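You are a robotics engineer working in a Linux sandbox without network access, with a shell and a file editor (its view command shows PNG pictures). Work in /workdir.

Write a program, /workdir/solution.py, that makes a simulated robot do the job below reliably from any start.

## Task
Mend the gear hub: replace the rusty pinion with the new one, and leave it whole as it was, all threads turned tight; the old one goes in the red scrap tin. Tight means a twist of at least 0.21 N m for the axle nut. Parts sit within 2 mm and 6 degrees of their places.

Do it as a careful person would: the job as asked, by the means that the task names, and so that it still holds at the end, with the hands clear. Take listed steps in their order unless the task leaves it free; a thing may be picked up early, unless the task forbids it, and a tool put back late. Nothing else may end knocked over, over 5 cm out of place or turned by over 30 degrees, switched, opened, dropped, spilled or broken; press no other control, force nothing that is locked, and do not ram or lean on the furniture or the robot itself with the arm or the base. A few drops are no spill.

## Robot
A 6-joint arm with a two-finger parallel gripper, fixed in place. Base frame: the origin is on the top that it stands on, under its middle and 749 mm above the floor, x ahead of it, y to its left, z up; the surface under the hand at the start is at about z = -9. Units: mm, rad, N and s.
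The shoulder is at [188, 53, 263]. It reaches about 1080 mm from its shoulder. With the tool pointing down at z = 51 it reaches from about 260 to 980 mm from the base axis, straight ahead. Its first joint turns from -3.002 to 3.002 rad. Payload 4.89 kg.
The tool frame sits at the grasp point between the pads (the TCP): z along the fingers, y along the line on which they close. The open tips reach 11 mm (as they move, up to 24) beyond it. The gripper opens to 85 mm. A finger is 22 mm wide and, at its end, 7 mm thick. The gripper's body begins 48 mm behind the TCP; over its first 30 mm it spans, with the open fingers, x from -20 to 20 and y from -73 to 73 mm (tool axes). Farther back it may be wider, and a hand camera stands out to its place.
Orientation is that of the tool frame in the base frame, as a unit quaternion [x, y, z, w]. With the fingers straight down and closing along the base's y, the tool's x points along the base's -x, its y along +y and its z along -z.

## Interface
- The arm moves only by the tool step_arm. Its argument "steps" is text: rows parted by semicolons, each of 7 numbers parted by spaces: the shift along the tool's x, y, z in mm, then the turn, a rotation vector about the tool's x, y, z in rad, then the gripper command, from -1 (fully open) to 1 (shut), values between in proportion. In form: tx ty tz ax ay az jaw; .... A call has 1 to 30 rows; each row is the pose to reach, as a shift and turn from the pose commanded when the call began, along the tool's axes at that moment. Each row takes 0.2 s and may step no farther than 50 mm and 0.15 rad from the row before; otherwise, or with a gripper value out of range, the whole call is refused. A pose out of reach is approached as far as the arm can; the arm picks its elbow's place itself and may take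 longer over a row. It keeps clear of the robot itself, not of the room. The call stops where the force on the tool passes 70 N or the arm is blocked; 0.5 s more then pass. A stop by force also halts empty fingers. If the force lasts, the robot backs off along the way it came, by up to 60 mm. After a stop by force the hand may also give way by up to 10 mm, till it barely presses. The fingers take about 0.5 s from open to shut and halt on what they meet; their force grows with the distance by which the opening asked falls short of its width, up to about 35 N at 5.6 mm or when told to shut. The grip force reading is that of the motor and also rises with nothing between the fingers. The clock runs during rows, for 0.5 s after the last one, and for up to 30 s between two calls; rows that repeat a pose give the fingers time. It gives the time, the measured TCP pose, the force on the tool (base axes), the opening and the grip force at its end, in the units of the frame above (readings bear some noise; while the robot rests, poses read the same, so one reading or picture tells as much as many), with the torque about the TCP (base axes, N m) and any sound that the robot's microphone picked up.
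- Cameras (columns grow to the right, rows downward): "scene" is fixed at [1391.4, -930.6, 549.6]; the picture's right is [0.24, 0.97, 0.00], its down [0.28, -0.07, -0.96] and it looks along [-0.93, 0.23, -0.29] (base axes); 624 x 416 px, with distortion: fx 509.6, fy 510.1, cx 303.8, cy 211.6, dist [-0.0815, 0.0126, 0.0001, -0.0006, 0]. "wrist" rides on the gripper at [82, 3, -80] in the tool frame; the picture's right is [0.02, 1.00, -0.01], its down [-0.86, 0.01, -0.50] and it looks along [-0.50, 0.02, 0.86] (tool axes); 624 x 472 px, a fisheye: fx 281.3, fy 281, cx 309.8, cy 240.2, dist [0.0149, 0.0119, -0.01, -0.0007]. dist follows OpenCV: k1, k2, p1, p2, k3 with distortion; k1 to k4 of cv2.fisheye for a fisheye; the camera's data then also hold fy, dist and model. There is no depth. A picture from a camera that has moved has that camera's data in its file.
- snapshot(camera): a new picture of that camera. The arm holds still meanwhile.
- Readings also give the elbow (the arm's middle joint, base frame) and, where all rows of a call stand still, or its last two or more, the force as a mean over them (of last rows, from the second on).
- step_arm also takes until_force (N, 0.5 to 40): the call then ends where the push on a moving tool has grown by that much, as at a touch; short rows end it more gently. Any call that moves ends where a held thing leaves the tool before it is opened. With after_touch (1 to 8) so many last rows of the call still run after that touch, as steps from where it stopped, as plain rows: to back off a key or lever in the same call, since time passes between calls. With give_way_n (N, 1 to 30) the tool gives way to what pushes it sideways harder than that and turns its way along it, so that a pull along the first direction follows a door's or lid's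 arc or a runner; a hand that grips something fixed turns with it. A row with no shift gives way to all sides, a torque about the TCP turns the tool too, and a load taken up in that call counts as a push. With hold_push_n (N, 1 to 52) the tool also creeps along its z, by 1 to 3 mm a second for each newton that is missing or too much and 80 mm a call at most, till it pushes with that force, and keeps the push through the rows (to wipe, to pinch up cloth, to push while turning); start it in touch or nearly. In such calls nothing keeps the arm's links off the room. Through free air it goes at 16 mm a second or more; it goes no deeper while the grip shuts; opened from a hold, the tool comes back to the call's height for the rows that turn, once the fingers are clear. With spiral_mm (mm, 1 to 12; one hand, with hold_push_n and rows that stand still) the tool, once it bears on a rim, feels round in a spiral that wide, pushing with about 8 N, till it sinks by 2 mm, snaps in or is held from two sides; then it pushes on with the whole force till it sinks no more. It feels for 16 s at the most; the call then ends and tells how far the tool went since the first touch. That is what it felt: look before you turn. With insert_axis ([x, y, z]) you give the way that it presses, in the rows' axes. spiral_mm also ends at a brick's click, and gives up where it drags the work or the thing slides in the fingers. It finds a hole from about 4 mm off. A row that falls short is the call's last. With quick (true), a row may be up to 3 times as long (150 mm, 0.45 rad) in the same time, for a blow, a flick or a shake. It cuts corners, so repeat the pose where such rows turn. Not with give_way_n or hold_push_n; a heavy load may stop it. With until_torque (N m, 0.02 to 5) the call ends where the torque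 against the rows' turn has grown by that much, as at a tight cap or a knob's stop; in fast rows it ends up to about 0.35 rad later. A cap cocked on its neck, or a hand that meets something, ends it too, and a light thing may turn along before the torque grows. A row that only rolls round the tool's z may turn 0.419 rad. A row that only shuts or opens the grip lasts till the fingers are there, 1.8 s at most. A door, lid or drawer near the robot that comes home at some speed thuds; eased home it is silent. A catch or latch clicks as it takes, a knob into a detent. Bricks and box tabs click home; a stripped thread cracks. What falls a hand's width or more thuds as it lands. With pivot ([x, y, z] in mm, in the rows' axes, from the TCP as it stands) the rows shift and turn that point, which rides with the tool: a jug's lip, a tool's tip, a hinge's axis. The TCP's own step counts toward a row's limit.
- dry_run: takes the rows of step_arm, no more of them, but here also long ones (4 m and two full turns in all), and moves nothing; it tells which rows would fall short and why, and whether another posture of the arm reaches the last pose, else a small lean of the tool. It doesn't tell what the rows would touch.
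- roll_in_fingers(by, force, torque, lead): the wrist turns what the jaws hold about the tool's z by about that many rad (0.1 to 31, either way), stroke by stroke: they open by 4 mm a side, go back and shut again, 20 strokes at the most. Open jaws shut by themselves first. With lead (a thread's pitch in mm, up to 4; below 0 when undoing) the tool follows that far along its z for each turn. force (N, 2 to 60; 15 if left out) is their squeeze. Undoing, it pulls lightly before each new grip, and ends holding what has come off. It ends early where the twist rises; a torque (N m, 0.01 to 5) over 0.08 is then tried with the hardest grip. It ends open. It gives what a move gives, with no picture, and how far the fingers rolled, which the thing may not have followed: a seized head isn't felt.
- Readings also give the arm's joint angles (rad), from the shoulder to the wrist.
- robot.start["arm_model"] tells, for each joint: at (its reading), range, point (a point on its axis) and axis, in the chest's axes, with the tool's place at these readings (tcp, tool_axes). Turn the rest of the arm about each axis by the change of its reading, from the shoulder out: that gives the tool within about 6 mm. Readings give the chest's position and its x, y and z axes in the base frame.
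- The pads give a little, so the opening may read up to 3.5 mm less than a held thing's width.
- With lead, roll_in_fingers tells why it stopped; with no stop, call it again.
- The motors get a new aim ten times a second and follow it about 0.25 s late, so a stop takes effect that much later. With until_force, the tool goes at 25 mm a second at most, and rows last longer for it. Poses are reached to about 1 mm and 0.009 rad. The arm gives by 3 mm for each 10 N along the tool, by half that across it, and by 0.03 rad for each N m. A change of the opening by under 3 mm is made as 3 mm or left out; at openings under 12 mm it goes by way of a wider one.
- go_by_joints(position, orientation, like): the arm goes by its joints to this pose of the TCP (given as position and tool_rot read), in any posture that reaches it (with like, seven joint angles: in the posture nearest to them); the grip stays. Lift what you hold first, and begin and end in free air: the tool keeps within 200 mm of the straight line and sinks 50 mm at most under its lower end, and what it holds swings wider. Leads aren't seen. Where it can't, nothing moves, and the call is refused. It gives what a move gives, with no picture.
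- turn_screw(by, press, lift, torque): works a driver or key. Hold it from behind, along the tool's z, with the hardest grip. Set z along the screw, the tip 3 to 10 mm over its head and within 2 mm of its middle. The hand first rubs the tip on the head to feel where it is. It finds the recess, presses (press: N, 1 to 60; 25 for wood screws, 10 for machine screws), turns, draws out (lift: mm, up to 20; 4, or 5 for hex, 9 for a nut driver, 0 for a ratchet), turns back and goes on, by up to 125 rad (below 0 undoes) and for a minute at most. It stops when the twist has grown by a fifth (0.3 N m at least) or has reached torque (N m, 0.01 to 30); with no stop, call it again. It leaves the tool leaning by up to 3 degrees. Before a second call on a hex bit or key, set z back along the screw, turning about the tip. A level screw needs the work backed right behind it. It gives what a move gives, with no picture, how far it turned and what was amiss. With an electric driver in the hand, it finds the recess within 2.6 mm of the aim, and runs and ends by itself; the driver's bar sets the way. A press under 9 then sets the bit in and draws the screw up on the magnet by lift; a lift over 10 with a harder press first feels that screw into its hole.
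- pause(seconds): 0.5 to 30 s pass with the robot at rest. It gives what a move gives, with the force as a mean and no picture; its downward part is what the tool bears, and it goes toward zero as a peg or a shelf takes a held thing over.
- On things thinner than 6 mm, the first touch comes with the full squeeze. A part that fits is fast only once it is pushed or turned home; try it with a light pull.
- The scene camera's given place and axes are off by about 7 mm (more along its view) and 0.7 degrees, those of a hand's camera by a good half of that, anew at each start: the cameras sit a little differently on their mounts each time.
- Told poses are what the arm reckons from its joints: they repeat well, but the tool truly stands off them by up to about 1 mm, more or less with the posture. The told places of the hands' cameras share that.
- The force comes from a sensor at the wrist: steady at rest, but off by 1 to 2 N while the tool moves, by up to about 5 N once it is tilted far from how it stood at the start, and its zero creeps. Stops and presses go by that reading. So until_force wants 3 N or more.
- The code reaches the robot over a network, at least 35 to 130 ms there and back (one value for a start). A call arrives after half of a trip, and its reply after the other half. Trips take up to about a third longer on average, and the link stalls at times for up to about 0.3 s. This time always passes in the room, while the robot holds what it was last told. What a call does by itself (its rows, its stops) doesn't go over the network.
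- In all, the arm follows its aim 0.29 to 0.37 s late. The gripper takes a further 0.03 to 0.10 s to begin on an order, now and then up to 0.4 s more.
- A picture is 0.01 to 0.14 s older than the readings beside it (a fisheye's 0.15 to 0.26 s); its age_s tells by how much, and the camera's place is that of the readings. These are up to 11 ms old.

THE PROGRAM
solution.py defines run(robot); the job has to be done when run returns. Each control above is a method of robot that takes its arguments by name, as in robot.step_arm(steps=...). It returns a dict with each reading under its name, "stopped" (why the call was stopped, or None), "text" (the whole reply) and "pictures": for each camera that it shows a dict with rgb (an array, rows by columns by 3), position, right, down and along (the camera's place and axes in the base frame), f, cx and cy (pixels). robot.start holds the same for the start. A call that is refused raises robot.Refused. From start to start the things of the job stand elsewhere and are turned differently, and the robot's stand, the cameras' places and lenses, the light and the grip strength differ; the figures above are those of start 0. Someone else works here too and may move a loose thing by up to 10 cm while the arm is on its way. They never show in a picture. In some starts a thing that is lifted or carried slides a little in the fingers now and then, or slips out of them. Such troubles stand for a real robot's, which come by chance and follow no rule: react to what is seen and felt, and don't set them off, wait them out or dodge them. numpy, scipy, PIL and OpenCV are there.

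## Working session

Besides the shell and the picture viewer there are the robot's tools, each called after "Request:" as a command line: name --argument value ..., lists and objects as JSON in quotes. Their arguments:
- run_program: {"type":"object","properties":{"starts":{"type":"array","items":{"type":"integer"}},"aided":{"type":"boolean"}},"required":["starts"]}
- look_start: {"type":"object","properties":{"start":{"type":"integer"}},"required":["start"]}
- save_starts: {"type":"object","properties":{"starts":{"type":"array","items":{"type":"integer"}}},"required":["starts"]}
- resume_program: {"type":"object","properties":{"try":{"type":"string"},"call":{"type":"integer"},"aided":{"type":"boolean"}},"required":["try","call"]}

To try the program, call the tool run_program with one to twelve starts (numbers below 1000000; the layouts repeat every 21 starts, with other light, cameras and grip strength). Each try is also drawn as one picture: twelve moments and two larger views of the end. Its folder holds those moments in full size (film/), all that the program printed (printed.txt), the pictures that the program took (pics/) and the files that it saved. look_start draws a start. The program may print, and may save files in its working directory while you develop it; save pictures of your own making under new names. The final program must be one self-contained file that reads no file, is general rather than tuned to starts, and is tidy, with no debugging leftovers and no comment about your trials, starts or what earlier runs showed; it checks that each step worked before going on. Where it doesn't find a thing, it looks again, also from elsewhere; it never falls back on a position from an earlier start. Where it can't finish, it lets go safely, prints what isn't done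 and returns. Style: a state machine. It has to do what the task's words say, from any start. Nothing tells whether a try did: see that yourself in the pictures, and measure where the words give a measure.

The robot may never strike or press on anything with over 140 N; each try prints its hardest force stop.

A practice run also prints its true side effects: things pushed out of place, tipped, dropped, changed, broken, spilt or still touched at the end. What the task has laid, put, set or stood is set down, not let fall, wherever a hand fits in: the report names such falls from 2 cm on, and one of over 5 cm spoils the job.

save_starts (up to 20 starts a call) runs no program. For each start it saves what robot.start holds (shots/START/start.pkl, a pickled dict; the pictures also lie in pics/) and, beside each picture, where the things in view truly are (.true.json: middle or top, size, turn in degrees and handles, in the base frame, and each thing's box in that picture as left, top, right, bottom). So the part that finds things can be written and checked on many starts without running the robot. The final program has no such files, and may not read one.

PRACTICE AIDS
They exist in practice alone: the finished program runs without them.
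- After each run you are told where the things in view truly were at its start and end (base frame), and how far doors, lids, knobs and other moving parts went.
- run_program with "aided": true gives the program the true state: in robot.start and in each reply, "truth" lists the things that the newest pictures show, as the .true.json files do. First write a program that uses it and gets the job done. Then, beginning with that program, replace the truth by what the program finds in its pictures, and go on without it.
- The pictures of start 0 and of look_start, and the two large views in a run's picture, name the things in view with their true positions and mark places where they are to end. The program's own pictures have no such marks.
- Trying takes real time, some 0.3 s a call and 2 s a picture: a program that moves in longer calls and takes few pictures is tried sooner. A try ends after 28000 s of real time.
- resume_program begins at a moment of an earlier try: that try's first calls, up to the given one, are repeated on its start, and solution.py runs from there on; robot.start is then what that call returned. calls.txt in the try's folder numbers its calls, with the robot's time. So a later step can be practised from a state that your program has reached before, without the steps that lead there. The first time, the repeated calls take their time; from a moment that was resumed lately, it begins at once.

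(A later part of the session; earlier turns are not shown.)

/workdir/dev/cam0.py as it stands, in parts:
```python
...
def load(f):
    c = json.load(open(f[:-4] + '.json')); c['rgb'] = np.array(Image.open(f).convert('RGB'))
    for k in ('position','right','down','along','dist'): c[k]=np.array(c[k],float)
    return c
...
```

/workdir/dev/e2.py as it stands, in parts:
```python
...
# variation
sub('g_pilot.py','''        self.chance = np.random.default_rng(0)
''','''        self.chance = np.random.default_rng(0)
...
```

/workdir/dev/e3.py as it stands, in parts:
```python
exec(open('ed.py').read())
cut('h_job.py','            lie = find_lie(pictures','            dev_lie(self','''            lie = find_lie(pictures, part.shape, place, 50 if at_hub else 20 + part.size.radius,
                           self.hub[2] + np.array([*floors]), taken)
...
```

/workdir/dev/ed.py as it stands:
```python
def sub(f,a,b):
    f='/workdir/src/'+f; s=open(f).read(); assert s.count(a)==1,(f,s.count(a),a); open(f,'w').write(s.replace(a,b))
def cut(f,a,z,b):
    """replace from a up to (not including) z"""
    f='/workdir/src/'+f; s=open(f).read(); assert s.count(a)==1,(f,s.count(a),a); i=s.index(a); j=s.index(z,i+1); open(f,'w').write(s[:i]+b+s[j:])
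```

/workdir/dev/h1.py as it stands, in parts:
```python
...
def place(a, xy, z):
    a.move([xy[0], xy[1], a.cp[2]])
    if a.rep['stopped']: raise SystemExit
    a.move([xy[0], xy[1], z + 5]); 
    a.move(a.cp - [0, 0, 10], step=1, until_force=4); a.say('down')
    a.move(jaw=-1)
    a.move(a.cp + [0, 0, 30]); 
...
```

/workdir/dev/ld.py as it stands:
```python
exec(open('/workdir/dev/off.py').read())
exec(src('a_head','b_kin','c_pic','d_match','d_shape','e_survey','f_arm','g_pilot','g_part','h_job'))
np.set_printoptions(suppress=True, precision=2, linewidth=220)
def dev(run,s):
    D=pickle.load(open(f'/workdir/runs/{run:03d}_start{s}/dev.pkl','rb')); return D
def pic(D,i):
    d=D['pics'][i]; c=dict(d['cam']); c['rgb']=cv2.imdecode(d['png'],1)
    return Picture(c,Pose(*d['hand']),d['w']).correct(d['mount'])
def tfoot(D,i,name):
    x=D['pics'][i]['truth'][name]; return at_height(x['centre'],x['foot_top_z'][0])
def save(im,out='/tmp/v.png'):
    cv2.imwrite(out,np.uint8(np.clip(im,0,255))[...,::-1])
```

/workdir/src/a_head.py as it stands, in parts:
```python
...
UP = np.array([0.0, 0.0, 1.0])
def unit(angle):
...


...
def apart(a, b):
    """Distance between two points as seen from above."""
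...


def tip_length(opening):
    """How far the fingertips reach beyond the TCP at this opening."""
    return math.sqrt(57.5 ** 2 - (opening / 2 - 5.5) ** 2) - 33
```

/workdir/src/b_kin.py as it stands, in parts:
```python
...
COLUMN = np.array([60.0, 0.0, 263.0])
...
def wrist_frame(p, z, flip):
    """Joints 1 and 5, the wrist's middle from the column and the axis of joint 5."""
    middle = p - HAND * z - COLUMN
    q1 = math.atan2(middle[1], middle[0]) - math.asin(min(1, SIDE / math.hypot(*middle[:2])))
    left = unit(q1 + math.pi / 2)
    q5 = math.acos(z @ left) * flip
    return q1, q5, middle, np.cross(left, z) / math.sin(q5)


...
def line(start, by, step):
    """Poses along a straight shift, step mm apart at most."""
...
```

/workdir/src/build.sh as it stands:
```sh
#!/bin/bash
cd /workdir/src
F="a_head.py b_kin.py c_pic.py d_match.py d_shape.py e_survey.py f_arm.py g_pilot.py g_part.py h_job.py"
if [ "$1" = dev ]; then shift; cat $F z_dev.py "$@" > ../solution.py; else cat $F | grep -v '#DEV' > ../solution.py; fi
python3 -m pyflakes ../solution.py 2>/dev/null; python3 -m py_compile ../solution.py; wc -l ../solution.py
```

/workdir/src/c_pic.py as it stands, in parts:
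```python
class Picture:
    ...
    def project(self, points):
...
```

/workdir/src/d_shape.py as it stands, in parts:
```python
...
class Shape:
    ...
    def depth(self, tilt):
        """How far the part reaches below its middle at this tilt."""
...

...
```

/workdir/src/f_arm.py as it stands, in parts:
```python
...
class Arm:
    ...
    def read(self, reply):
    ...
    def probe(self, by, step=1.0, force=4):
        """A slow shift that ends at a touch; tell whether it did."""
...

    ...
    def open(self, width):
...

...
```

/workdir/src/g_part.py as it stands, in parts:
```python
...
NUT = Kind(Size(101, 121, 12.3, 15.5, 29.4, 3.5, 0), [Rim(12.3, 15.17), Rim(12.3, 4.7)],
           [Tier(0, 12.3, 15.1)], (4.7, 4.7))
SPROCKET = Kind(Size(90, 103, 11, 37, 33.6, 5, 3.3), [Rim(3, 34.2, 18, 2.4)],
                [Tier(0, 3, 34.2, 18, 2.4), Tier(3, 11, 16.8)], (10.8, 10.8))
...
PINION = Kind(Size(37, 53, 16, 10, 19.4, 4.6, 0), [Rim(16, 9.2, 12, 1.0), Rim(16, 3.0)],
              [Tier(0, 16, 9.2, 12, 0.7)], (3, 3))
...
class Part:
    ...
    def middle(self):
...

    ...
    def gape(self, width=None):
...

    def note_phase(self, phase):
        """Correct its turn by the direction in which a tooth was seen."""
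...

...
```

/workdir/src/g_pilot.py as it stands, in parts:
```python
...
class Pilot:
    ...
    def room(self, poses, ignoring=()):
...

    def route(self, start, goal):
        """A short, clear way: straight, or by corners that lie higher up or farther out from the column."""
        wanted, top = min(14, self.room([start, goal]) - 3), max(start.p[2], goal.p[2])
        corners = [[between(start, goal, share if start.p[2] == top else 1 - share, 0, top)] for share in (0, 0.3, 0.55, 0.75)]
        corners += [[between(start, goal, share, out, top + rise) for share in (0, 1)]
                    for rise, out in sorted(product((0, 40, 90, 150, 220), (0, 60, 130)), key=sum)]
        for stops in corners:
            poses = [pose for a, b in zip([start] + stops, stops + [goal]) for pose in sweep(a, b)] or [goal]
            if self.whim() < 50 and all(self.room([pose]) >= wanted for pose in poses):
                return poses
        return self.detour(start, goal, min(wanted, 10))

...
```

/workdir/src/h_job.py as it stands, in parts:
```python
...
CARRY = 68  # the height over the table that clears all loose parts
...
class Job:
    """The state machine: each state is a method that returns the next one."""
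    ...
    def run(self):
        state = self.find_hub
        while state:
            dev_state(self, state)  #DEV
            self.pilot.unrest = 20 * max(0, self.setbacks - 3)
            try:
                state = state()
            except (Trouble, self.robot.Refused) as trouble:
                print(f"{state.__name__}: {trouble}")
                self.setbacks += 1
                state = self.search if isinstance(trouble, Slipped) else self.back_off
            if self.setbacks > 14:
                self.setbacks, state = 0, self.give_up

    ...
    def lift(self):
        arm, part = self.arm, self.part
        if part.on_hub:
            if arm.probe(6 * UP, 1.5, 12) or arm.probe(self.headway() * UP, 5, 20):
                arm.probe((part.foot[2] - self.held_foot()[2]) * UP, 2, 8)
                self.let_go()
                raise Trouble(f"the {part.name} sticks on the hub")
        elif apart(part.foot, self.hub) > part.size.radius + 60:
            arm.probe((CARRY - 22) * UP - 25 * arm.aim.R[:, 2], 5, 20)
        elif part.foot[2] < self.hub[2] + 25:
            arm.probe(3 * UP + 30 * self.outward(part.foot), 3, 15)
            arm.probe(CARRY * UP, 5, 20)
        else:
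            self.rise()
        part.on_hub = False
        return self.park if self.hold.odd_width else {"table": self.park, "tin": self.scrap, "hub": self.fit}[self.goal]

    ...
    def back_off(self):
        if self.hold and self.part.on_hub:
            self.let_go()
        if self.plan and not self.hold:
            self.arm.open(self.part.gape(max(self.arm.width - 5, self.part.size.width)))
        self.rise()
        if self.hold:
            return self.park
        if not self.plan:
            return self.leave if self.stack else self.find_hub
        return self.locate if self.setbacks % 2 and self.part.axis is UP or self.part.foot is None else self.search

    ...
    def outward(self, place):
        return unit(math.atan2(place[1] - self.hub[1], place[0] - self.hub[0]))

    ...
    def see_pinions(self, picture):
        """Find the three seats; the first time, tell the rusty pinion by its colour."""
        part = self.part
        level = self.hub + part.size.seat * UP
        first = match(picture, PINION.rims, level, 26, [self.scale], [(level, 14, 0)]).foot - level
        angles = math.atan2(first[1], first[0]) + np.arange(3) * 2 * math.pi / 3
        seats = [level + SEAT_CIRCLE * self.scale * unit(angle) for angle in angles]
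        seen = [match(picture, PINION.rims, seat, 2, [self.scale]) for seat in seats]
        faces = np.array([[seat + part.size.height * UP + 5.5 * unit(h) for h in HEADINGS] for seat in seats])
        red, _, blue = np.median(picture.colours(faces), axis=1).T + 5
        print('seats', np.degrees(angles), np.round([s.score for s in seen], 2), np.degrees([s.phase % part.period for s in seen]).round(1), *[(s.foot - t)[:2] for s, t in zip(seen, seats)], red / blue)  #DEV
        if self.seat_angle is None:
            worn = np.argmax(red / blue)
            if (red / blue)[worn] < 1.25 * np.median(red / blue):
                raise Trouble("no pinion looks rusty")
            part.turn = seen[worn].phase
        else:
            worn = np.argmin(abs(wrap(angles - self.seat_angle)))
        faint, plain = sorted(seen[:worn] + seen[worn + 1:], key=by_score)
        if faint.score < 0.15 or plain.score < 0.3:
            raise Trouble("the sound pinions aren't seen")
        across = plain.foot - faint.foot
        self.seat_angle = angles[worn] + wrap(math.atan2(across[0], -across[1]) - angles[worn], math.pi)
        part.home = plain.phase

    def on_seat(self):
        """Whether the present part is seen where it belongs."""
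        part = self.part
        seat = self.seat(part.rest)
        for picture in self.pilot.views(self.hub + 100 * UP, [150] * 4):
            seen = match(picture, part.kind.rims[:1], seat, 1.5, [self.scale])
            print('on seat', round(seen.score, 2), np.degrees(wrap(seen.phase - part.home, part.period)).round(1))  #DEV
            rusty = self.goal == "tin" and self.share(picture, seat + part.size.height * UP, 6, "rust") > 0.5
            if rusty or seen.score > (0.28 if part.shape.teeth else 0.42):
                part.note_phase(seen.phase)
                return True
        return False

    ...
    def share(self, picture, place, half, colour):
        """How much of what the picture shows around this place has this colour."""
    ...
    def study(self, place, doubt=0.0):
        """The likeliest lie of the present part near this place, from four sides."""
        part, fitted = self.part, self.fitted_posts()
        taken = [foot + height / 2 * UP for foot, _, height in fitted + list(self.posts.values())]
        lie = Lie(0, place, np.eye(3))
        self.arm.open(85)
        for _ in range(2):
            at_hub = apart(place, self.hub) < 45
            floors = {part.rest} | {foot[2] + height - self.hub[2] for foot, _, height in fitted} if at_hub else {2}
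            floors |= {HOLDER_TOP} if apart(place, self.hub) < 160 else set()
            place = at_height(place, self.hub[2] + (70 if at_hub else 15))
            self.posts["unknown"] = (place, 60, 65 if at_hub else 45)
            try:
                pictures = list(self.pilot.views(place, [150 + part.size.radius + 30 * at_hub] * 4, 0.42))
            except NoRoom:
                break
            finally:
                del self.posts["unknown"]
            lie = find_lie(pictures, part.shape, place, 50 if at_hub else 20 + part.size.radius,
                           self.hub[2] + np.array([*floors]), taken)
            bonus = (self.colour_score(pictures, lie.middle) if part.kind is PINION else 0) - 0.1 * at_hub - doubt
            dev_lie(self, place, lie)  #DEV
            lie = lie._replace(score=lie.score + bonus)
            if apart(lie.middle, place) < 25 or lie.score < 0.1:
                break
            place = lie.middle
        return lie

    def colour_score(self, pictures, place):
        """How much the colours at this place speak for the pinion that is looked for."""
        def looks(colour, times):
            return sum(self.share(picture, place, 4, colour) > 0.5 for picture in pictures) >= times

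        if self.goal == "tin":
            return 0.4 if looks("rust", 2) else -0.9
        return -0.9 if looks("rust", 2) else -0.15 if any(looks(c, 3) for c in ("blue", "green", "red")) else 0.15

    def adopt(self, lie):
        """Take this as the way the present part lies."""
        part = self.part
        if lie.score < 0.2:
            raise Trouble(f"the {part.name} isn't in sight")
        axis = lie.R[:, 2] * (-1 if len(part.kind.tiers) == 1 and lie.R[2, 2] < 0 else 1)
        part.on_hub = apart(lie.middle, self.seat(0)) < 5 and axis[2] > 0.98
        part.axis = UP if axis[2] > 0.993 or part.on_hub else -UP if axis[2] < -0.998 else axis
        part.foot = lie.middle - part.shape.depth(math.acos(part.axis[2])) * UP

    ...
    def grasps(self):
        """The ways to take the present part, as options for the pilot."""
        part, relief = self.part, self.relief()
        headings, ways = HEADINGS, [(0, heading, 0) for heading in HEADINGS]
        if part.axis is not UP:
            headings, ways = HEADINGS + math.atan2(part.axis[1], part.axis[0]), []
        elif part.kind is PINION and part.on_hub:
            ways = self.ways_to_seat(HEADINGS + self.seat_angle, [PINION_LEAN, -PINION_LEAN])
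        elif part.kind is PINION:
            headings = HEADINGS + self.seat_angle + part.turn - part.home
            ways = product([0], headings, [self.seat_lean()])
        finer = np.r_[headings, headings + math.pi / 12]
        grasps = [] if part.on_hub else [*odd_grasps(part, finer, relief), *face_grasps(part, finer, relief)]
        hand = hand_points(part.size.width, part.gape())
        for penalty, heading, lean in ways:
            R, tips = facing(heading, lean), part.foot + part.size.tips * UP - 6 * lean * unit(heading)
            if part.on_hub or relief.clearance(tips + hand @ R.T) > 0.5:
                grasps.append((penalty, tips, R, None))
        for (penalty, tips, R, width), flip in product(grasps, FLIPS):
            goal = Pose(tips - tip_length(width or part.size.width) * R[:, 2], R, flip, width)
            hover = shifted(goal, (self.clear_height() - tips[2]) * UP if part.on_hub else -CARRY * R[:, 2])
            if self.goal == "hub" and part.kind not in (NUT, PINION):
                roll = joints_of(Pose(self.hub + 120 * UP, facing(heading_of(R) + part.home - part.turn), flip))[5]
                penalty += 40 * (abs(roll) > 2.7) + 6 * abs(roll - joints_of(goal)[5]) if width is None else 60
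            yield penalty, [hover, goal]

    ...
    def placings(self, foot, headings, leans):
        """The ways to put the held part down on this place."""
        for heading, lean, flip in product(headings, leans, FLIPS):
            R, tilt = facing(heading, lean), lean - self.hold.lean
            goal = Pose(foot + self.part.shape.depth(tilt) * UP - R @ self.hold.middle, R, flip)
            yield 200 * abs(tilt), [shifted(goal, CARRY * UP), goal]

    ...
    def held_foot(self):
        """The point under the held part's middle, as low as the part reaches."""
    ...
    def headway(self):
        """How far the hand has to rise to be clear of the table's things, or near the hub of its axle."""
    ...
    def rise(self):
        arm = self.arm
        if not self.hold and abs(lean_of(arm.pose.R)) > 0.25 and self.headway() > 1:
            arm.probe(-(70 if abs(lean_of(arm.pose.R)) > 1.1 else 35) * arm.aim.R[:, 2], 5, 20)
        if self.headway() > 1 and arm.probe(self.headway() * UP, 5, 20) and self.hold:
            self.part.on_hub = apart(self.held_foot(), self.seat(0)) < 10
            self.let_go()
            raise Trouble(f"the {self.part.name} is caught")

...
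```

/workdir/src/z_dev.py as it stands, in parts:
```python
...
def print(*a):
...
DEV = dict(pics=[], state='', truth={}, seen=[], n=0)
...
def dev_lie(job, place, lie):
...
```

```bash
cd /workdir/runs; awk '/== locate new pinion/{c=1} c' 024_start32/log.txt | head -32 | grep -v "^joints\|^chest" | cut -c1-260;  echo; awk '/DROP sprocket/{c=1} c' 024_start16/log.txt | grep "LIE\|^[a-z_]*: \|on seat\|^==" | cut -c1-90 | awk 'NR<=26 || NR>110' | head -60; echo; grep -B3 -A12 "DROP nut" 024_start17/log.txt | grep "DROP\|LIE" | head; grep "DROP" 024_start24/log.txt; grep "on seat" 024_start22/log.txt
```

```text
== locate new pinion
    . 528 n8  p[ 347.1 -240.2  158.9] e[ 0.5 -0.7 -0.1] r5 h90 F[-0.2, 0.2, -0.5] T0.03 w28.4 q6 0.51 
  seen 0.60 moved [0.44 0.38] phase 1.8 pic 58 [('hub holder', [-0.0, -0.2, -1.5], -163.0, 0)]
seats [-12.44 107.56 227.56] [0.71 0.2  0.43] [26.4 21.7 29. ] [ 0.1  -0.03] [0.83 0.03] [0.27 0.95] [0.99 1.   1.02]
    . 531 n9  p[ 125.7 -284.4   94.6] e[ 0.4 -0.9  0.4] r4 h150 F[-0.2, -0.4, 0.0] T0.04 w28.4 q6 -1.30 
  seen 0.59 moved [-19.    24.53] phase 5.6 pic 59 [('new pinion', [-0.5, 1.1, -1.5], -4.0, 0)]
    . 533 n5  p[  89.8 -301.6   66.9] e[-0.2 -1.3  0.5] r6 h120 F[-0.6, -1.2, 0.5] T-0.02 w28.4 q6 -0.67 
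  seen 0.46 moved [ 0.21 -0.21] phase 5.8 pic 60 [('new pinion', [-0.2, 0.9, -1.5], -4.0, 0)]
green score 0.53
== grasp new pinion
    . 536 n3  p[  71.7 -273.9   75.4] e[ 0.4 -1.3  1.7] r7 h116 F[-1.3, -2.5, 0.6] T-0.21 w28.4 q6 -0.43 
    . 538 n9 until_f=8 p[  58.3 -246.4   42.9] e[-0.  -1.1  1.1] r8 h115 F[-1.2, -2.0, 0.9] T-0.18 w28.4 q6 -0.46 
    . 539 n1  p[  58.5 -245.3   41.9] e[ 0.1 -1.1  1.3] r9 h115 F[-1.1, -2.6, 0.6] T-0.2 w28.4 q6 -0.47 
    . 542 n12 until_f=5 p[  51.7 -230.5   24.8] e[ 0.4 -1.2  1.6] r9 h115 F[-1.5, -3.1, 0.6] T-0.25 w28.4 q6 -0.49 
    . 543 n1  p[  50.7 -230.8   23.8] e[-0.1 -1.6  1.1] r4 h116 F[-1.2, -3.0, 0.2] T-0.21 w28.4 q6 -0.50 
    . 544 n1  p[  51.6 -230.4   24.4] e[ 0.2 -1.6  1.1] r6 h116 F[-1.1, -3.0, 0.4] T-0.21 w28.4 q6 -0.49 
    . 545 n1  p[  51.6 -230.4   24.4] e[ 0.2 -1.6  1.1] r8 h115 F[-1.1, -2.4, 0.5] T-0.18 w19.2 q6 -0.49 
== lift new pinion
    . 548 n14 until_f=20 p[  57.6 -242.2   73.6] e[0. 0. 0.] r0 h115 F[-1.4, -2.2, -0.6] T-0.18 w19.2 q6 -0.47  SHORT out of reach, approached as far as the arm can: row 12 (row 12: the arm would meet the robot's body; short by 6.0 mm and 0.0 rad)
lift: a pose is out of reach
== back_off new pinion
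    . 549 n3 until_f=20 p[  57.5 -242.2   73.5] e[0. 0. 0.] r0 h115 F[-0.9, -2.0, -0.5] T-0.13 w19.2 q6 -0.47  SHORT out of reach, approached as far as the arm can: row 1 (row 1: the arm would meet the robot's body; short by 5.0 mm and 0.0 rad)
back_off: a pose is out of reach
== back_off new pinion
    . 550 n3 until_f=20 p[  57.5 -242.2   73.5] e[0. 0. 0.] r0 h115 F[-0.9, -2.2, -0.2] T-0.15 w19.2 q6 -0.47  SHORT out of reach, approached as far as the arm can: row 1 (row 1: the arm would meet the robot's body; short by 5.0 mm and 0.0 rad)
back_off: a pose is out of reach

fit: dropped
== search sprocket
on seat 0.24 -2.4
on seat 0.26 -1.1
on seat 0.27 -2.3
on seat 0.26 -1.9
  LIE -0.17 [ 21. -29.  50.] tilt 105 pic 80 true [  2.  -1. 105.] 21
  LIE 0.09 [ 102. -195.   25.] tilt 103 pic 92 true [  2.  -1. 105.] 21
  LIE 0.02 [ 51. -60.  42.] tilt 87 pic 96 true [  2.  -1. 105.] 21
  LIE 0.43 [-230.   75.    9.] tilt 95 pic 100 true [  2.  -1. 105.] 21
  LIE -0.03 [26. 81. 49.] tilt 72 pic 104 true [  2.  -1. 105.] 21
  LIE -0.15 [29. 21. 47.] tilt 102 pic 108 true [  2.  -1. 105.] 21
== grasp sprocket
== drag sprocket
== search sprocket
  LIE 0.33 [-174.   41.   32.] tilt 77 pic 112 true [  2.  -1. 105.] 21
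  LIE 0.14 [-167.   37.   32.] tilt 90 pic 116 true [  2.  -1. 105.] 21
  LIE 0.08 [ 100. -195.   27.] tilt 102 pic 128 true [  2.  -1. 105.] 21
  LIE 0.04 [ 53. -58.  41.] tilt 87 pic 132 true [  2.  -1. 105.] 21
  LIE 0.46 [-241.   73.    5.] tilt 87 pic 136 true [  2.  -1. 105.] 21
  LIE 0.53 [-228.   68.   16.] tilt 87 pic 140 true [  2.  -1. 105.] 21
== grasp sprocket
== drag sprocket
== search sprocket
  LIE 0.50 [-230.   76.    8.] tilt 91 pic 144 true [  2.  -1. 105.] 21
== grasp sprocket
== grasp sprocket
== lift sprocket
== park sprocket
== check_upright sprocket
  LIE 0.86 [163. 103.   8.] tilt 0 pic 445 true [162. 103.   8.] 0
== locate sprocket
== grasp sprocket
== lift sprocket
== fit sprocket
== check_seat sprocket
== locate nut
== grasp nut
== lift nut
lift: the part left the fingers
== search nut
  LIE 0.94 [ 29. 152.   9.] tilt 1 pic 454 true [ 29. 151.   9.] 0
== locate nut
== grasp nut
== lift nut
== fit nut
fit: dropped
== search nut
  LIE 0.93 [23. 92.  9.] tilt 2 pic 460 true [22. 92.  9.] 0
== locate nut
== grasp nut
== lift nut
== fit nut
== tighten nut
== check_nut nut
== leave

DROP nut [-31.  51. 137.]
  LIE -0.00 [-33.  80.  15.] tilt 89 pic 61 true [-1502. -1480.  -726.] 90
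DROP nut [ 38. -76. 136.]
DROP shell [ 21.  58. 144.]
DROP sprocket [  4. -97. 142.]
on seat 0.56 1.3
on seat 0.5 0.0
on seat 0.55 0.0
```

```bash
cd /workdir/dev; awk '/DROP sprocket/{c=1} c' ../runs/024_start16/log.txt | grep "LIE\|^[a-z_]*: \|on seat" | tail -12 | cut -c1-100; grep -A4 -B2 "DROP" ../runs/024_start24/log.txt | cut -c1-140 | head -24; cat > t15.py <<'E'
exec(open('mock.py').read())
D=dev(24,16)
x=[x for x in D['seen'] if x[0]=='lie' and x[2]==80][0]; print(x[3]-D['hub'],D['scale'],D['pics'][80]['truth']['sprocket'],D['hub'])
row=[]
for k in range(4):
    P=pic(D,80+k); u,v=P.project(D['hub']+100*UP).round().astype(int)
    row.append(cv2.getRectSubPix(P.rgb,(280,280),(float(u),float(v))))
save(np.hstack(row))
E
python3 t15.py
```

```text
  LIE 0.25 [-172.   29.   25.] tilt 75 pic 416 true [  2.  -1. 105.] 21
  LIE 0.18 [-176.   19.  -10.] tilt 96 pic 420 true [  2.  -1. 105.] 21
  LIE 0.21 [ 120. -138.   28.] tilt 67 pic 424 true [  2.  -1. 105.] 21
  LIE 0.01 [ 132. -161.   29.] tilt 104 pic 428 true [  2.  -1. 105.] 21
  LIE 0.09 [ 55. -55.  36.] tilt 85 pic 432 true [  2.  -1. 105.] 21
  LIE -0.01 [36. 89. 48.] tilt 119 pic 436 true [  2.  -1. 105.] 21
  LIE 0.50 [  3.  -0. 104.] tilt 21 pic 440 true [  2.  -1. 105.] 21
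  LIE 0.86 [163. 103.   8.] tilt 0 pic 445 true [162. 103.   8.] 0
lift: the part left the fingers
  LIE 0.94 [ 29. 152.   9.] tilt 1 pic 454 true [ 29. 151.   9.] 0
fit: dropped
  LIE 0.93 [23. 92.  9.] tilt 2 pic 460 true [22. 92.  9.] 0
== park nut
    . 175 n12  p[409.  -89.5 160.1] e[-0.1  0.6 -0.8] r6 h-124 F[0.2, 0.7, -0.9] T0.01 w30.4 q6 -1.61 
DROP nut [ 38. -76. 136.]
    . 176 n1  p[409.  -90.1 160.5] e[-0.1 -0.  -0.4] r5 h-124 F[-0.1, -0.4, 0.4] T0.01 w41.6 q6 -1.62  heard: thud
park: dropped
== search nut
    . 177 n1 until_f=20 p[409.1 -90.1 162.3] e[ 0.  -0.  -0.9] r5 h-124 F[-0.4, -0.5, -0.8] T-0.01 w41.6 q6 -1.62 
--
== park shell
    . 317 n3  p[392.5  44.8 204. ] e[-0.1 -0.6  0.3] r5 h-77 F[-0.6, -0.5, -2.0] T-0.01 w46.4 q6 -2.08 
DROP shell [ 21.  58. 144.]
    . 318 n1  p[392.5  44.6 204. ] e[-0.1 -0.8  0.3] r5 h-77 F[-0.7, -0.7, 0.5] T-0.01 w58.8 q6 -2.08 
park: dropped
== search shell
    . 320 n1  p[392.4  44.6 203.9] e[-0.2 -0.8  0.2] r5 h-77 F[-0.7, -0.6, 0.5] T-0.01 w85.2 q6 -2.08 
--
== fit sprocket
    . 946 n4  p[ 376.1 -110.2  167.2] e[-0.5  0.6  0.1] r5 h-180 F[-0.5, -0.5, -1.4] T-0.01 w34.8 q6 2.40 
DROP sprocket [  4. -97. 142.]
    . 947 n1  p[ 376.1 -110.3  167.3] e[-0.5  0.5  0.2] r6 h-180 F[-0.8, -0.3, -0.1] T-0.01 w47.2 q6 2.40 
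fit: dropped
== search sprocket
    . 948 n1  p[ 376.  -110.3  167.2] e[-0.6  0.5  0.1] r6 h-180 F[-0.4, -0.4, -0.4] T-0.01 w85.2 q6 2.40 
[ 4.71 -0.6  70.  ] 1.0168233314622954 {'name': 'sprocket', 'centre': [259.0, -504.0, 99.0], 'size': [70.0, 70.0, 11.0], 'yaw': 134.0, 'tilt': 21, 'foot_top_z': [76.0, 122.0]} [ 256.77 -503.05   -6.37]
```

View /tmp/v.png

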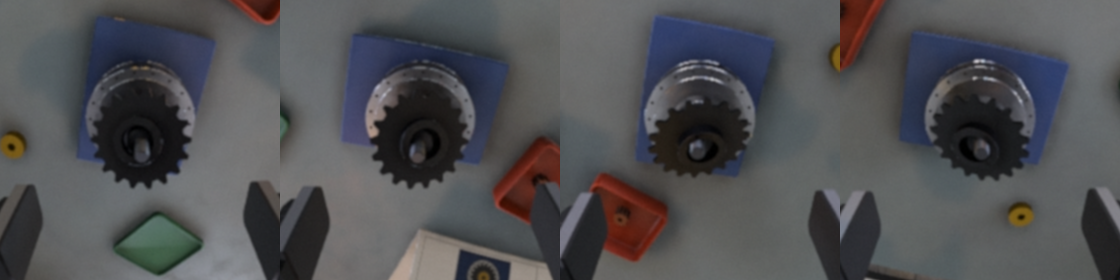

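```bash
cd /workdir/runs; awk '/DROP shell/{c=1} c' 024_start18/log.txt | awk '/^== (lift|park) shell/{p=1} /^== check_up/{p=0} p' | cut -c1-130 | head -30
```

```text
== lift shell
    . 852 n13 until_f=20 p[-91.9 461.7 116.1] e[ 0.1 -1.2  0.2] r6 h-105 F[1.5, 1.1, -0.6] T0.03 w12.3 q6 0.29 
== park shell
    . 855 n13  p[-11.1 796.8 148.6] e[-1.  -0.8  0.6] r9 h-120 F[0.2, 1.3, -1.9] T0.01 w12.3 q6 0.44 
  true in hand [ 3.06  3.68 31.24] tilt 130 yaw 174.0
detail 0.02
    . 861 n21  p[-92.  677.3 104.3] e[-0.7 -0.9  0.5] r7 h0 F[3.1, -2.0, 0.7] T0.14 w11.7 q6 -0.84 
    . 864 n12 until_f=6 p[-91.5 677.5  49. ] e[-0.2 -0.7  1.2] r3 h0 F[3.0, -2.2, 0.5] T0.17 w11.7 q6 -0.84 
    . 866 n17 until_f=4 p[-92.2 677.3  43.5] e[0. 0. 0.] r0 h-0 F[2.8, -2.3, 3.3] T0.22 w11.7 q6 -0.83 row 7: force was asked; the
down 7.72
    . 867 n1  p[-92.1 677.3  43.5] e[0.1 0.  0. ] r0 h-0 F[2.9, -2.4, 3.7] T0.2 w24.9 q6 -0.83 
    . 871 n14 until_f=20 p[-156.5  677.3   70.4] e[0.4 0.  0.2] r2 h0 F[3.4, -1.5, 2.6] T0.05 w24.9 q6 -0.72 
== lift shell
    . 987 n13 until_f=20 p[-14.6 736.4 115.8] e[ 0.1  0.4 -0.2] r4 h-135 F[2.1, -0.3, 0.0] T0.07 w13.2 q6 0.62 
== park shell
    . 989 n8  p[  5.5 813.4 147.6] e[ 0.6  0.8 -0.4] r5 h-120 F[0.7, 0.8, -1.7] T0.02 w13.2 q6 0.42 
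  true in hand [-0.87 -1.68  8.49] tilt 125 yaw -26.0
detail 0.02
    . 995 n21  p[-74.9 694.1 103.7] e[0.3 0.8 0.2] r8 h0 F[2.9, -1.6, 0.9] T0.09 w12.8 q6 -0.89 
    . 998 n12 until_f=6 p[-74.9 693.1  47.1] e[ 0.3 -0.2 -0.4] r3 h0 F[3.1, -2.5, 0.4] T0.21 w12.8 q6 -0.88 
    . 1001 n17 until_f=4 p[-74.7 693.8  36.5] e[0. 0. 0.] r0 h-0 F[3.6, -1.8, 3.1] T0.14 w12.8 q6 -0.88 row 13: force was asked; t
down 0.96
    . 1002 n1  p[-74.7 693.7  36.5] e[ 0.  -0.1  0. ] r2 h0 F[3.4, -2.5, 3.2] T0.21 w25.3 q6 -0.88 
    . 1006 n14 until_f=20 p[-140.   693.3   63.5] e[-0.6 -0.6  0.4] r3 h0 F[2.8, -2.4, 2.1] T0.2 w25.3 q6 -0.76 
    . 1007 n1 until_f=20 p[-139.6  693.2   66.5] e[-0.2 -0.7  0.2] r3 h0 F[2.8, -2.8, 2.8] T0.22 w25.3 q6 -0.76 
== lift shell
    . 1081 n15 until_f=20 p[-98.4 743.6 126.6] e[-0.2 -0.7 -0.1] r3 h-90 F[0.3, 0.3, -2.3] T0.02 w49.3 q6 0.03 
== fit shell
    . 1084 n15  p[145.1 466.  202.3] e[ 1.4  0.5 -0.1] r5 h21 F[0.8, 2.3, -1.3] T0.01 w49.3 q6 -2.40 
  true in hand [-0.81 -0.35 -0.41] tilt 0 yaw 168.0
```

```bash
cd /workdir/dev && cat > e4.py <<'E'
exec(open('ed.py').read())
sub('g_pilot.py','''    def route(self, start, goal):''','''    def way_out(self, shifts):
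        """The first of these shifts that keeps clear of the robot and the room, or else the clearest."""
        return max(shifts, key=lambda by: min(5, self.room(line(self.arm.aim, by, 20), self.world.posts)))

    def route(self, start, goal):''')
sub('h_job.py','''            arm.probe((CARRY - 22) * UP - 25 * arm.aim.R[:, 2], 5, 20)
''','''            arm.probe(self.pilot.way_out([up * UP + (up - CARRY - 3) * arm.aim.R[:, 2] for up in (46, 23, 0)]), 5, 20)
''')
cut('h_job.py','        if self.headway() > 1 and arm.probe(','            self.part.on_hub = apart(self.held_foot()','''        away = unit(math.atan2(*(arm.pose.p - COLUMN)[1::-1]))
        slopes = (0,) if self.hub is None or apart(arm.pose.p, self.hub) < 100 else (0, 0.5, 1, 2)
        ways = [self.headway() * (UP + slope * away) for slope in slopes]
        if self.headway() > 1 and arm.probe(self.pilot.way_out(ways), 5, 20):
''')
sub('h_job.py','''            self.arm.open(self.part.gape(max(self.arm.width - 5, self.part.size.width)))
        self.rise()
''','''            self.arm.open(self.part.gape(max(self.arm.width - 5, self.part.size.width)))
        with suppress(NoRoom):
            self.rise()
''')
cut('h_job.py','            rusty = self.goal == "tin" and self.share(picture, seat','                part.note_phase(seen.phase)\n                return True','''            colour = "brass" if part.kind is NUT else "rust" if self.goal == "tin" else None
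            if colour:
                there = self.share(picture, seat + part.size.height * UP, 0.65 * part.size.radius, colour) > 0.45
            else:
                there = seen.score > (0.28 if part.shape.teeth else 0.42)
            if there:
''')
sub('h_job.py','''        taken = [foot + height / 2 * UP for foot, _, height in fitted + list(self.posts.values())]
''','''        taken = [foot + height / 2 * UP for foot, radius, height in fitted + list(self.posts.values())
                 if radius > 0.5 * part.size.radius]
''')
sub('h_job.py','''            bonus = (self.colour_score(pictures, lie.middle) if part.kind is PINION else 0) - 0.1 * at_hub - doubt
            dev_lie(self, place, lie)  #DEV
            lie = lie._replace(score=lie.score + bonus)
''','''            dev_lie(self, place, lie)  #DEV
            lie = lie._replace(score=lie.score + self.likelihood(pictures, lie) - 0.1 * at_hub - doubt)
''')
cut('h_job.py','    def colour_score(self','    def adopt(self','''    def likelihood(self, pictures, lie):
        """What speaks for or against this lie besides its edges: its height, its stance and a pinion's colour."""
        def looks(colour, times):
            return sum(self.share(picture, lie.middle, 4, colour) > 0.5 for picture in pictures) >= times

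        part = self.part
        if lie.middle[2] - part.shape.depth(math.acos(lie.R[2, 2])) < self.hub[2] - 12:
            return -0.9
        if part.kind is not PINION:
            return -0.3 * (part.kind is SPROCKET and abs(lie.R[2, 2]) < 0.45)
        if looks("rust", 2) != (self.goal == "tin"):
            return -0.9
        return 0.4 if self.goal == "tin" else -0.15 if any(looks(c, 3) for c in ("blue", "green", "red")) else 0.15

''')
sub('h_job.py','yield 200 * abs(tilt), [','yield 200 * abs(tilt) + 80 * tilt ** 2, [')
E
python3 e4.py; grep -n "acos" ../src/*.py | cut -c1-170
cat > t16.py <<'E'
exec(open('mock.py').read())
import glob
for d in sorted(glob.glob('/workdir/runs/02[0-4]_start*')):
    D=pickle.load(open(d+'/dev.pkl','rb'))
    J=Job.__new__(Job); J.grey=D['grey']; out=[]
    for i,p in enumerate(D['pics']):
        if p['state'] in('locate nut','locate sprocket') and apart(pic(D,i).place,D['hub'])<30:
            out.append('%s%.2f'%(p['state'][7],J.share(pic(D,i),D['hub']+114*D['scale']*UP,0.65*15.5*D['scale'],'brass')))
        if p['state']=='locate rusty pinion' and apart(pic(D,i).place,D['hub'])<30 and 'rusty pinion' in p['truth']:
            out.append('R%.2f'%J.share(pic(D,i),p['truth']['rusty pinion']['centre']+8*UP,6.5*D['scale'],'rust'))
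    print(d[-11:],*out[:5],end=' | ')
E
python3 t16.py
```

```text
../src/b_kin.py:39:    q5 = math.acos(z @ left) * flip
../src/b_kin.py:55:    q3 = math.acos(max(-1, min(1, bend)))
../src/d_shape.py:49:                flank = radius * unit(math.atan2(eye[1], eye[0]) + side * math.acos(radius / math.hypot(*eye[:2])))
../src/d_shape.py:123:    print('lies', [(round(l.score, 2), round(math.degrees(math.acos(l.R[2, 2])))) for l in sorted(fitted, key=by_score, reverse=True)[:6]].__repr__(
../src/g_part.py:40:        return self.foot + self.shape.depth(math.acos(self.axis[2])) * UP
../src/h_job.py:537:        if lie.middle[2] - part.shape.depth(math.acos(lie.R[2, 2])) < self.hub[2] - 12:
../src/h_job.py:553:        part.foot = lie.middle - part.shape.depth(math.acos(part.axis[2])) * UP
../src/z_dev.py:37:    print('  LIE %.2f' % lie.score, (lie.middle - job.hub).round(), 'tilt %.0f' % math.degrees(math.acos(lie.R[2, 2])), 'pic', len(DEV['pics']) - 4, *(
/020_start0 n0.81 s0.00 R0.94 s0.00 n0.00 | /020_start1 n0.83 s0.00 s0.00 R0.94 s0.00 | 020_start10 n0.82 s0.00 R0.90 s0.00 n0.00 | 020_start11 n0.83 s0.00 s0.00 R0.94 s0.00 | /020_start3 n0.81 s0.00 R0.94 s0.00 n0.00 | /020_start6 n0.82 s0.00 R0.90 | 021_start12 n0.79 s0.00 R0.88 s0.00 n0.00 | 021_start13 n0.83 s0.00 R0.92 s0.00 n0.00 | 021_start14 n0.81 s0.00 R0.94 s0.00 n0.00 | 021_start19 n0.83 s0.00 R0.86 s0.00 s0.00 | /021_start2 n0.80 s0.00 R0.92 s0.00 s0.00 | /021_start4 n0.83 s0.00 R0.92 s0.00 n0.00 | /021_start5 n0.84 s0.00 R0.90 s0.00 n0.00 | /021_start7 n0.83 n0.83 s0.00 R0.88 s0.00 | /021_start8 n0.83 s0.00 R0.88 | /021_start9 n0.81 s0.00 R0.86 s0.00 n0.00 | 022_start21 n0.83 s0.00 R0.92 s0.00 n0.00 | 022_start26 n0.82 n0.00 n0.00 n0.00 s0.00 | 022_start29 n0.83 s0.00 R0.88 s0.00 n0.00 | 022_start31 n0.82 s0.00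 R0.92 s0.00 s0.00 | 022_start33 n0.82 s0.00 | 022_start35 n0.83 s0.00 R0.90 s0.00 n0.00 | 022_start37 n0.83 s0.00 R0.90 | 022_start38 n0.83 s0.00 R0.88 s0.00 s0.00 | 023_start16 n0.83 s0.00 | 023_start17 n0.83 s0.00 | 023_start18 n0.83 s0.00 R0.86 | 023_start22 n0.83 s0.00 s0.00 R0.92 | 023_start24 n0.81 s0.00 R0.90 | 023_start32 n0.82 s0.00 | 023_start33 n0.82 s0.00 R0.88 s0.00 s0.00 | 023_start37 n0.84 s0.00 R0.88 s0.00 s0.00 | 024_start16 n0.83 s0.00 R0.92 s0.00 s0.00 | 024_start17 n0.82 s0.00 R0.88 s0.00 n0.00 | 024_start18 n0.83 s0.00 R0.85 s0.00 n0.00 | 024_start22 n0.79 n0.00 n0.00 n0.00 | 024_start24 n0.81 s0.00 R0.96 s0.00 s0.00 | 024_start32 n0.83 s0.00 R0.90 | 
```

```bash
cd /workdir/dev && cat > e5.py <<'E'
exec(open('ed.py').read())
sub('h_job.py','arm.probe(self.pilot.way_out(ways), 5, 20):','arm.probe(self.pilot.way_out(ways), 5, 20) and self.hold:')
sub('a_head.py','''def tip_length(''','''def bearing(vector):
    return math.atan2(vector[1], vector[0])


def tilt_of(axis):
    return math.atan2(math.hypot(axis[0], axis[1]), axis[2])


def tip_length(''')
sub('g_part.py','math.acos(self.axis[2])','tilt_of(self.axis)')
sub('h_job.py','math.acos(lie.R[2, 2])','tilt_of(lie.R[:, 2])')
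sub('h_job.py','math.acos(part.axis[2])','tilt_of(part.axis)')
sub('h_job.py','unit(math.atan2(*(arm.pose.p - COLUMN)[1::-1]))','unit(bearing(arm.pose.p - COLUMN))')
sub('h_job.py','unit(math.atan2(place[1] - self.hub[1], place[0] - self.hub[0]))','unit(bearing(place - self.hub))')
sub('h_job.py','math.atan2(first[1], first[0])','bearing(first)')
sub('h_job.py','math.atan2(part.axis[1], part.axis[0])','bearing(part.axis)')
sub('b_kin.py','math.atan2(middle[1], middle[0])','bearing(middle)')
sub('d_shape.py','math.atan2(eye[1], eye[0])','bearing(eye)')
sub('h_job.py','''            except (Trouble, self.robot.Refused) as trouble:
                print(f"{state''','''            except (Trouble, ValueError, self.robot.Refused) as trouble:
                print(f"{state''')
E
python3 e5.py; cd ../src; grep -n -A14 "def rise" h_job.py; ./build.sh dev
```

```text
684:    def rise(self):
685-        arm = self.arm
686-        if not self.hold and abs(lean_of(arm.pose.R)) > 0.25 and self.headway() > 1:
687-            arm.probe(-(70 if abs(lean_of(arm.pose.R)) > 1.1 else 35) * arm.aim.R[:, 2], 5, 20)
688-        away = unit(bearing(arm.pose.p - COLUMN))
689-        slopes = (0,) if self.hub is None or apart(arm.pose.p, self.hub) < 100 else (0, 0.5, 1, 2)
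690-        ways = [self.headway() * (UP + slope * away) for slope in slopes]
691-        if self.headway() > 1 and arm.probe(self.pilot.way_out(ways), 5, 20) and self.hold:
692-            self.part.on_hub = apart(self.held_foot(), self.seat(0)) < 10
693-            self.let_go()
694-            raise Trouble(f"the {self.part.name} is caught")
695-
696-    def feel(self, point, doubt):
697-        """The height of the face near this point, found with the fingertips."""
698-        arm = self.arm
1860 ../solution.py
```

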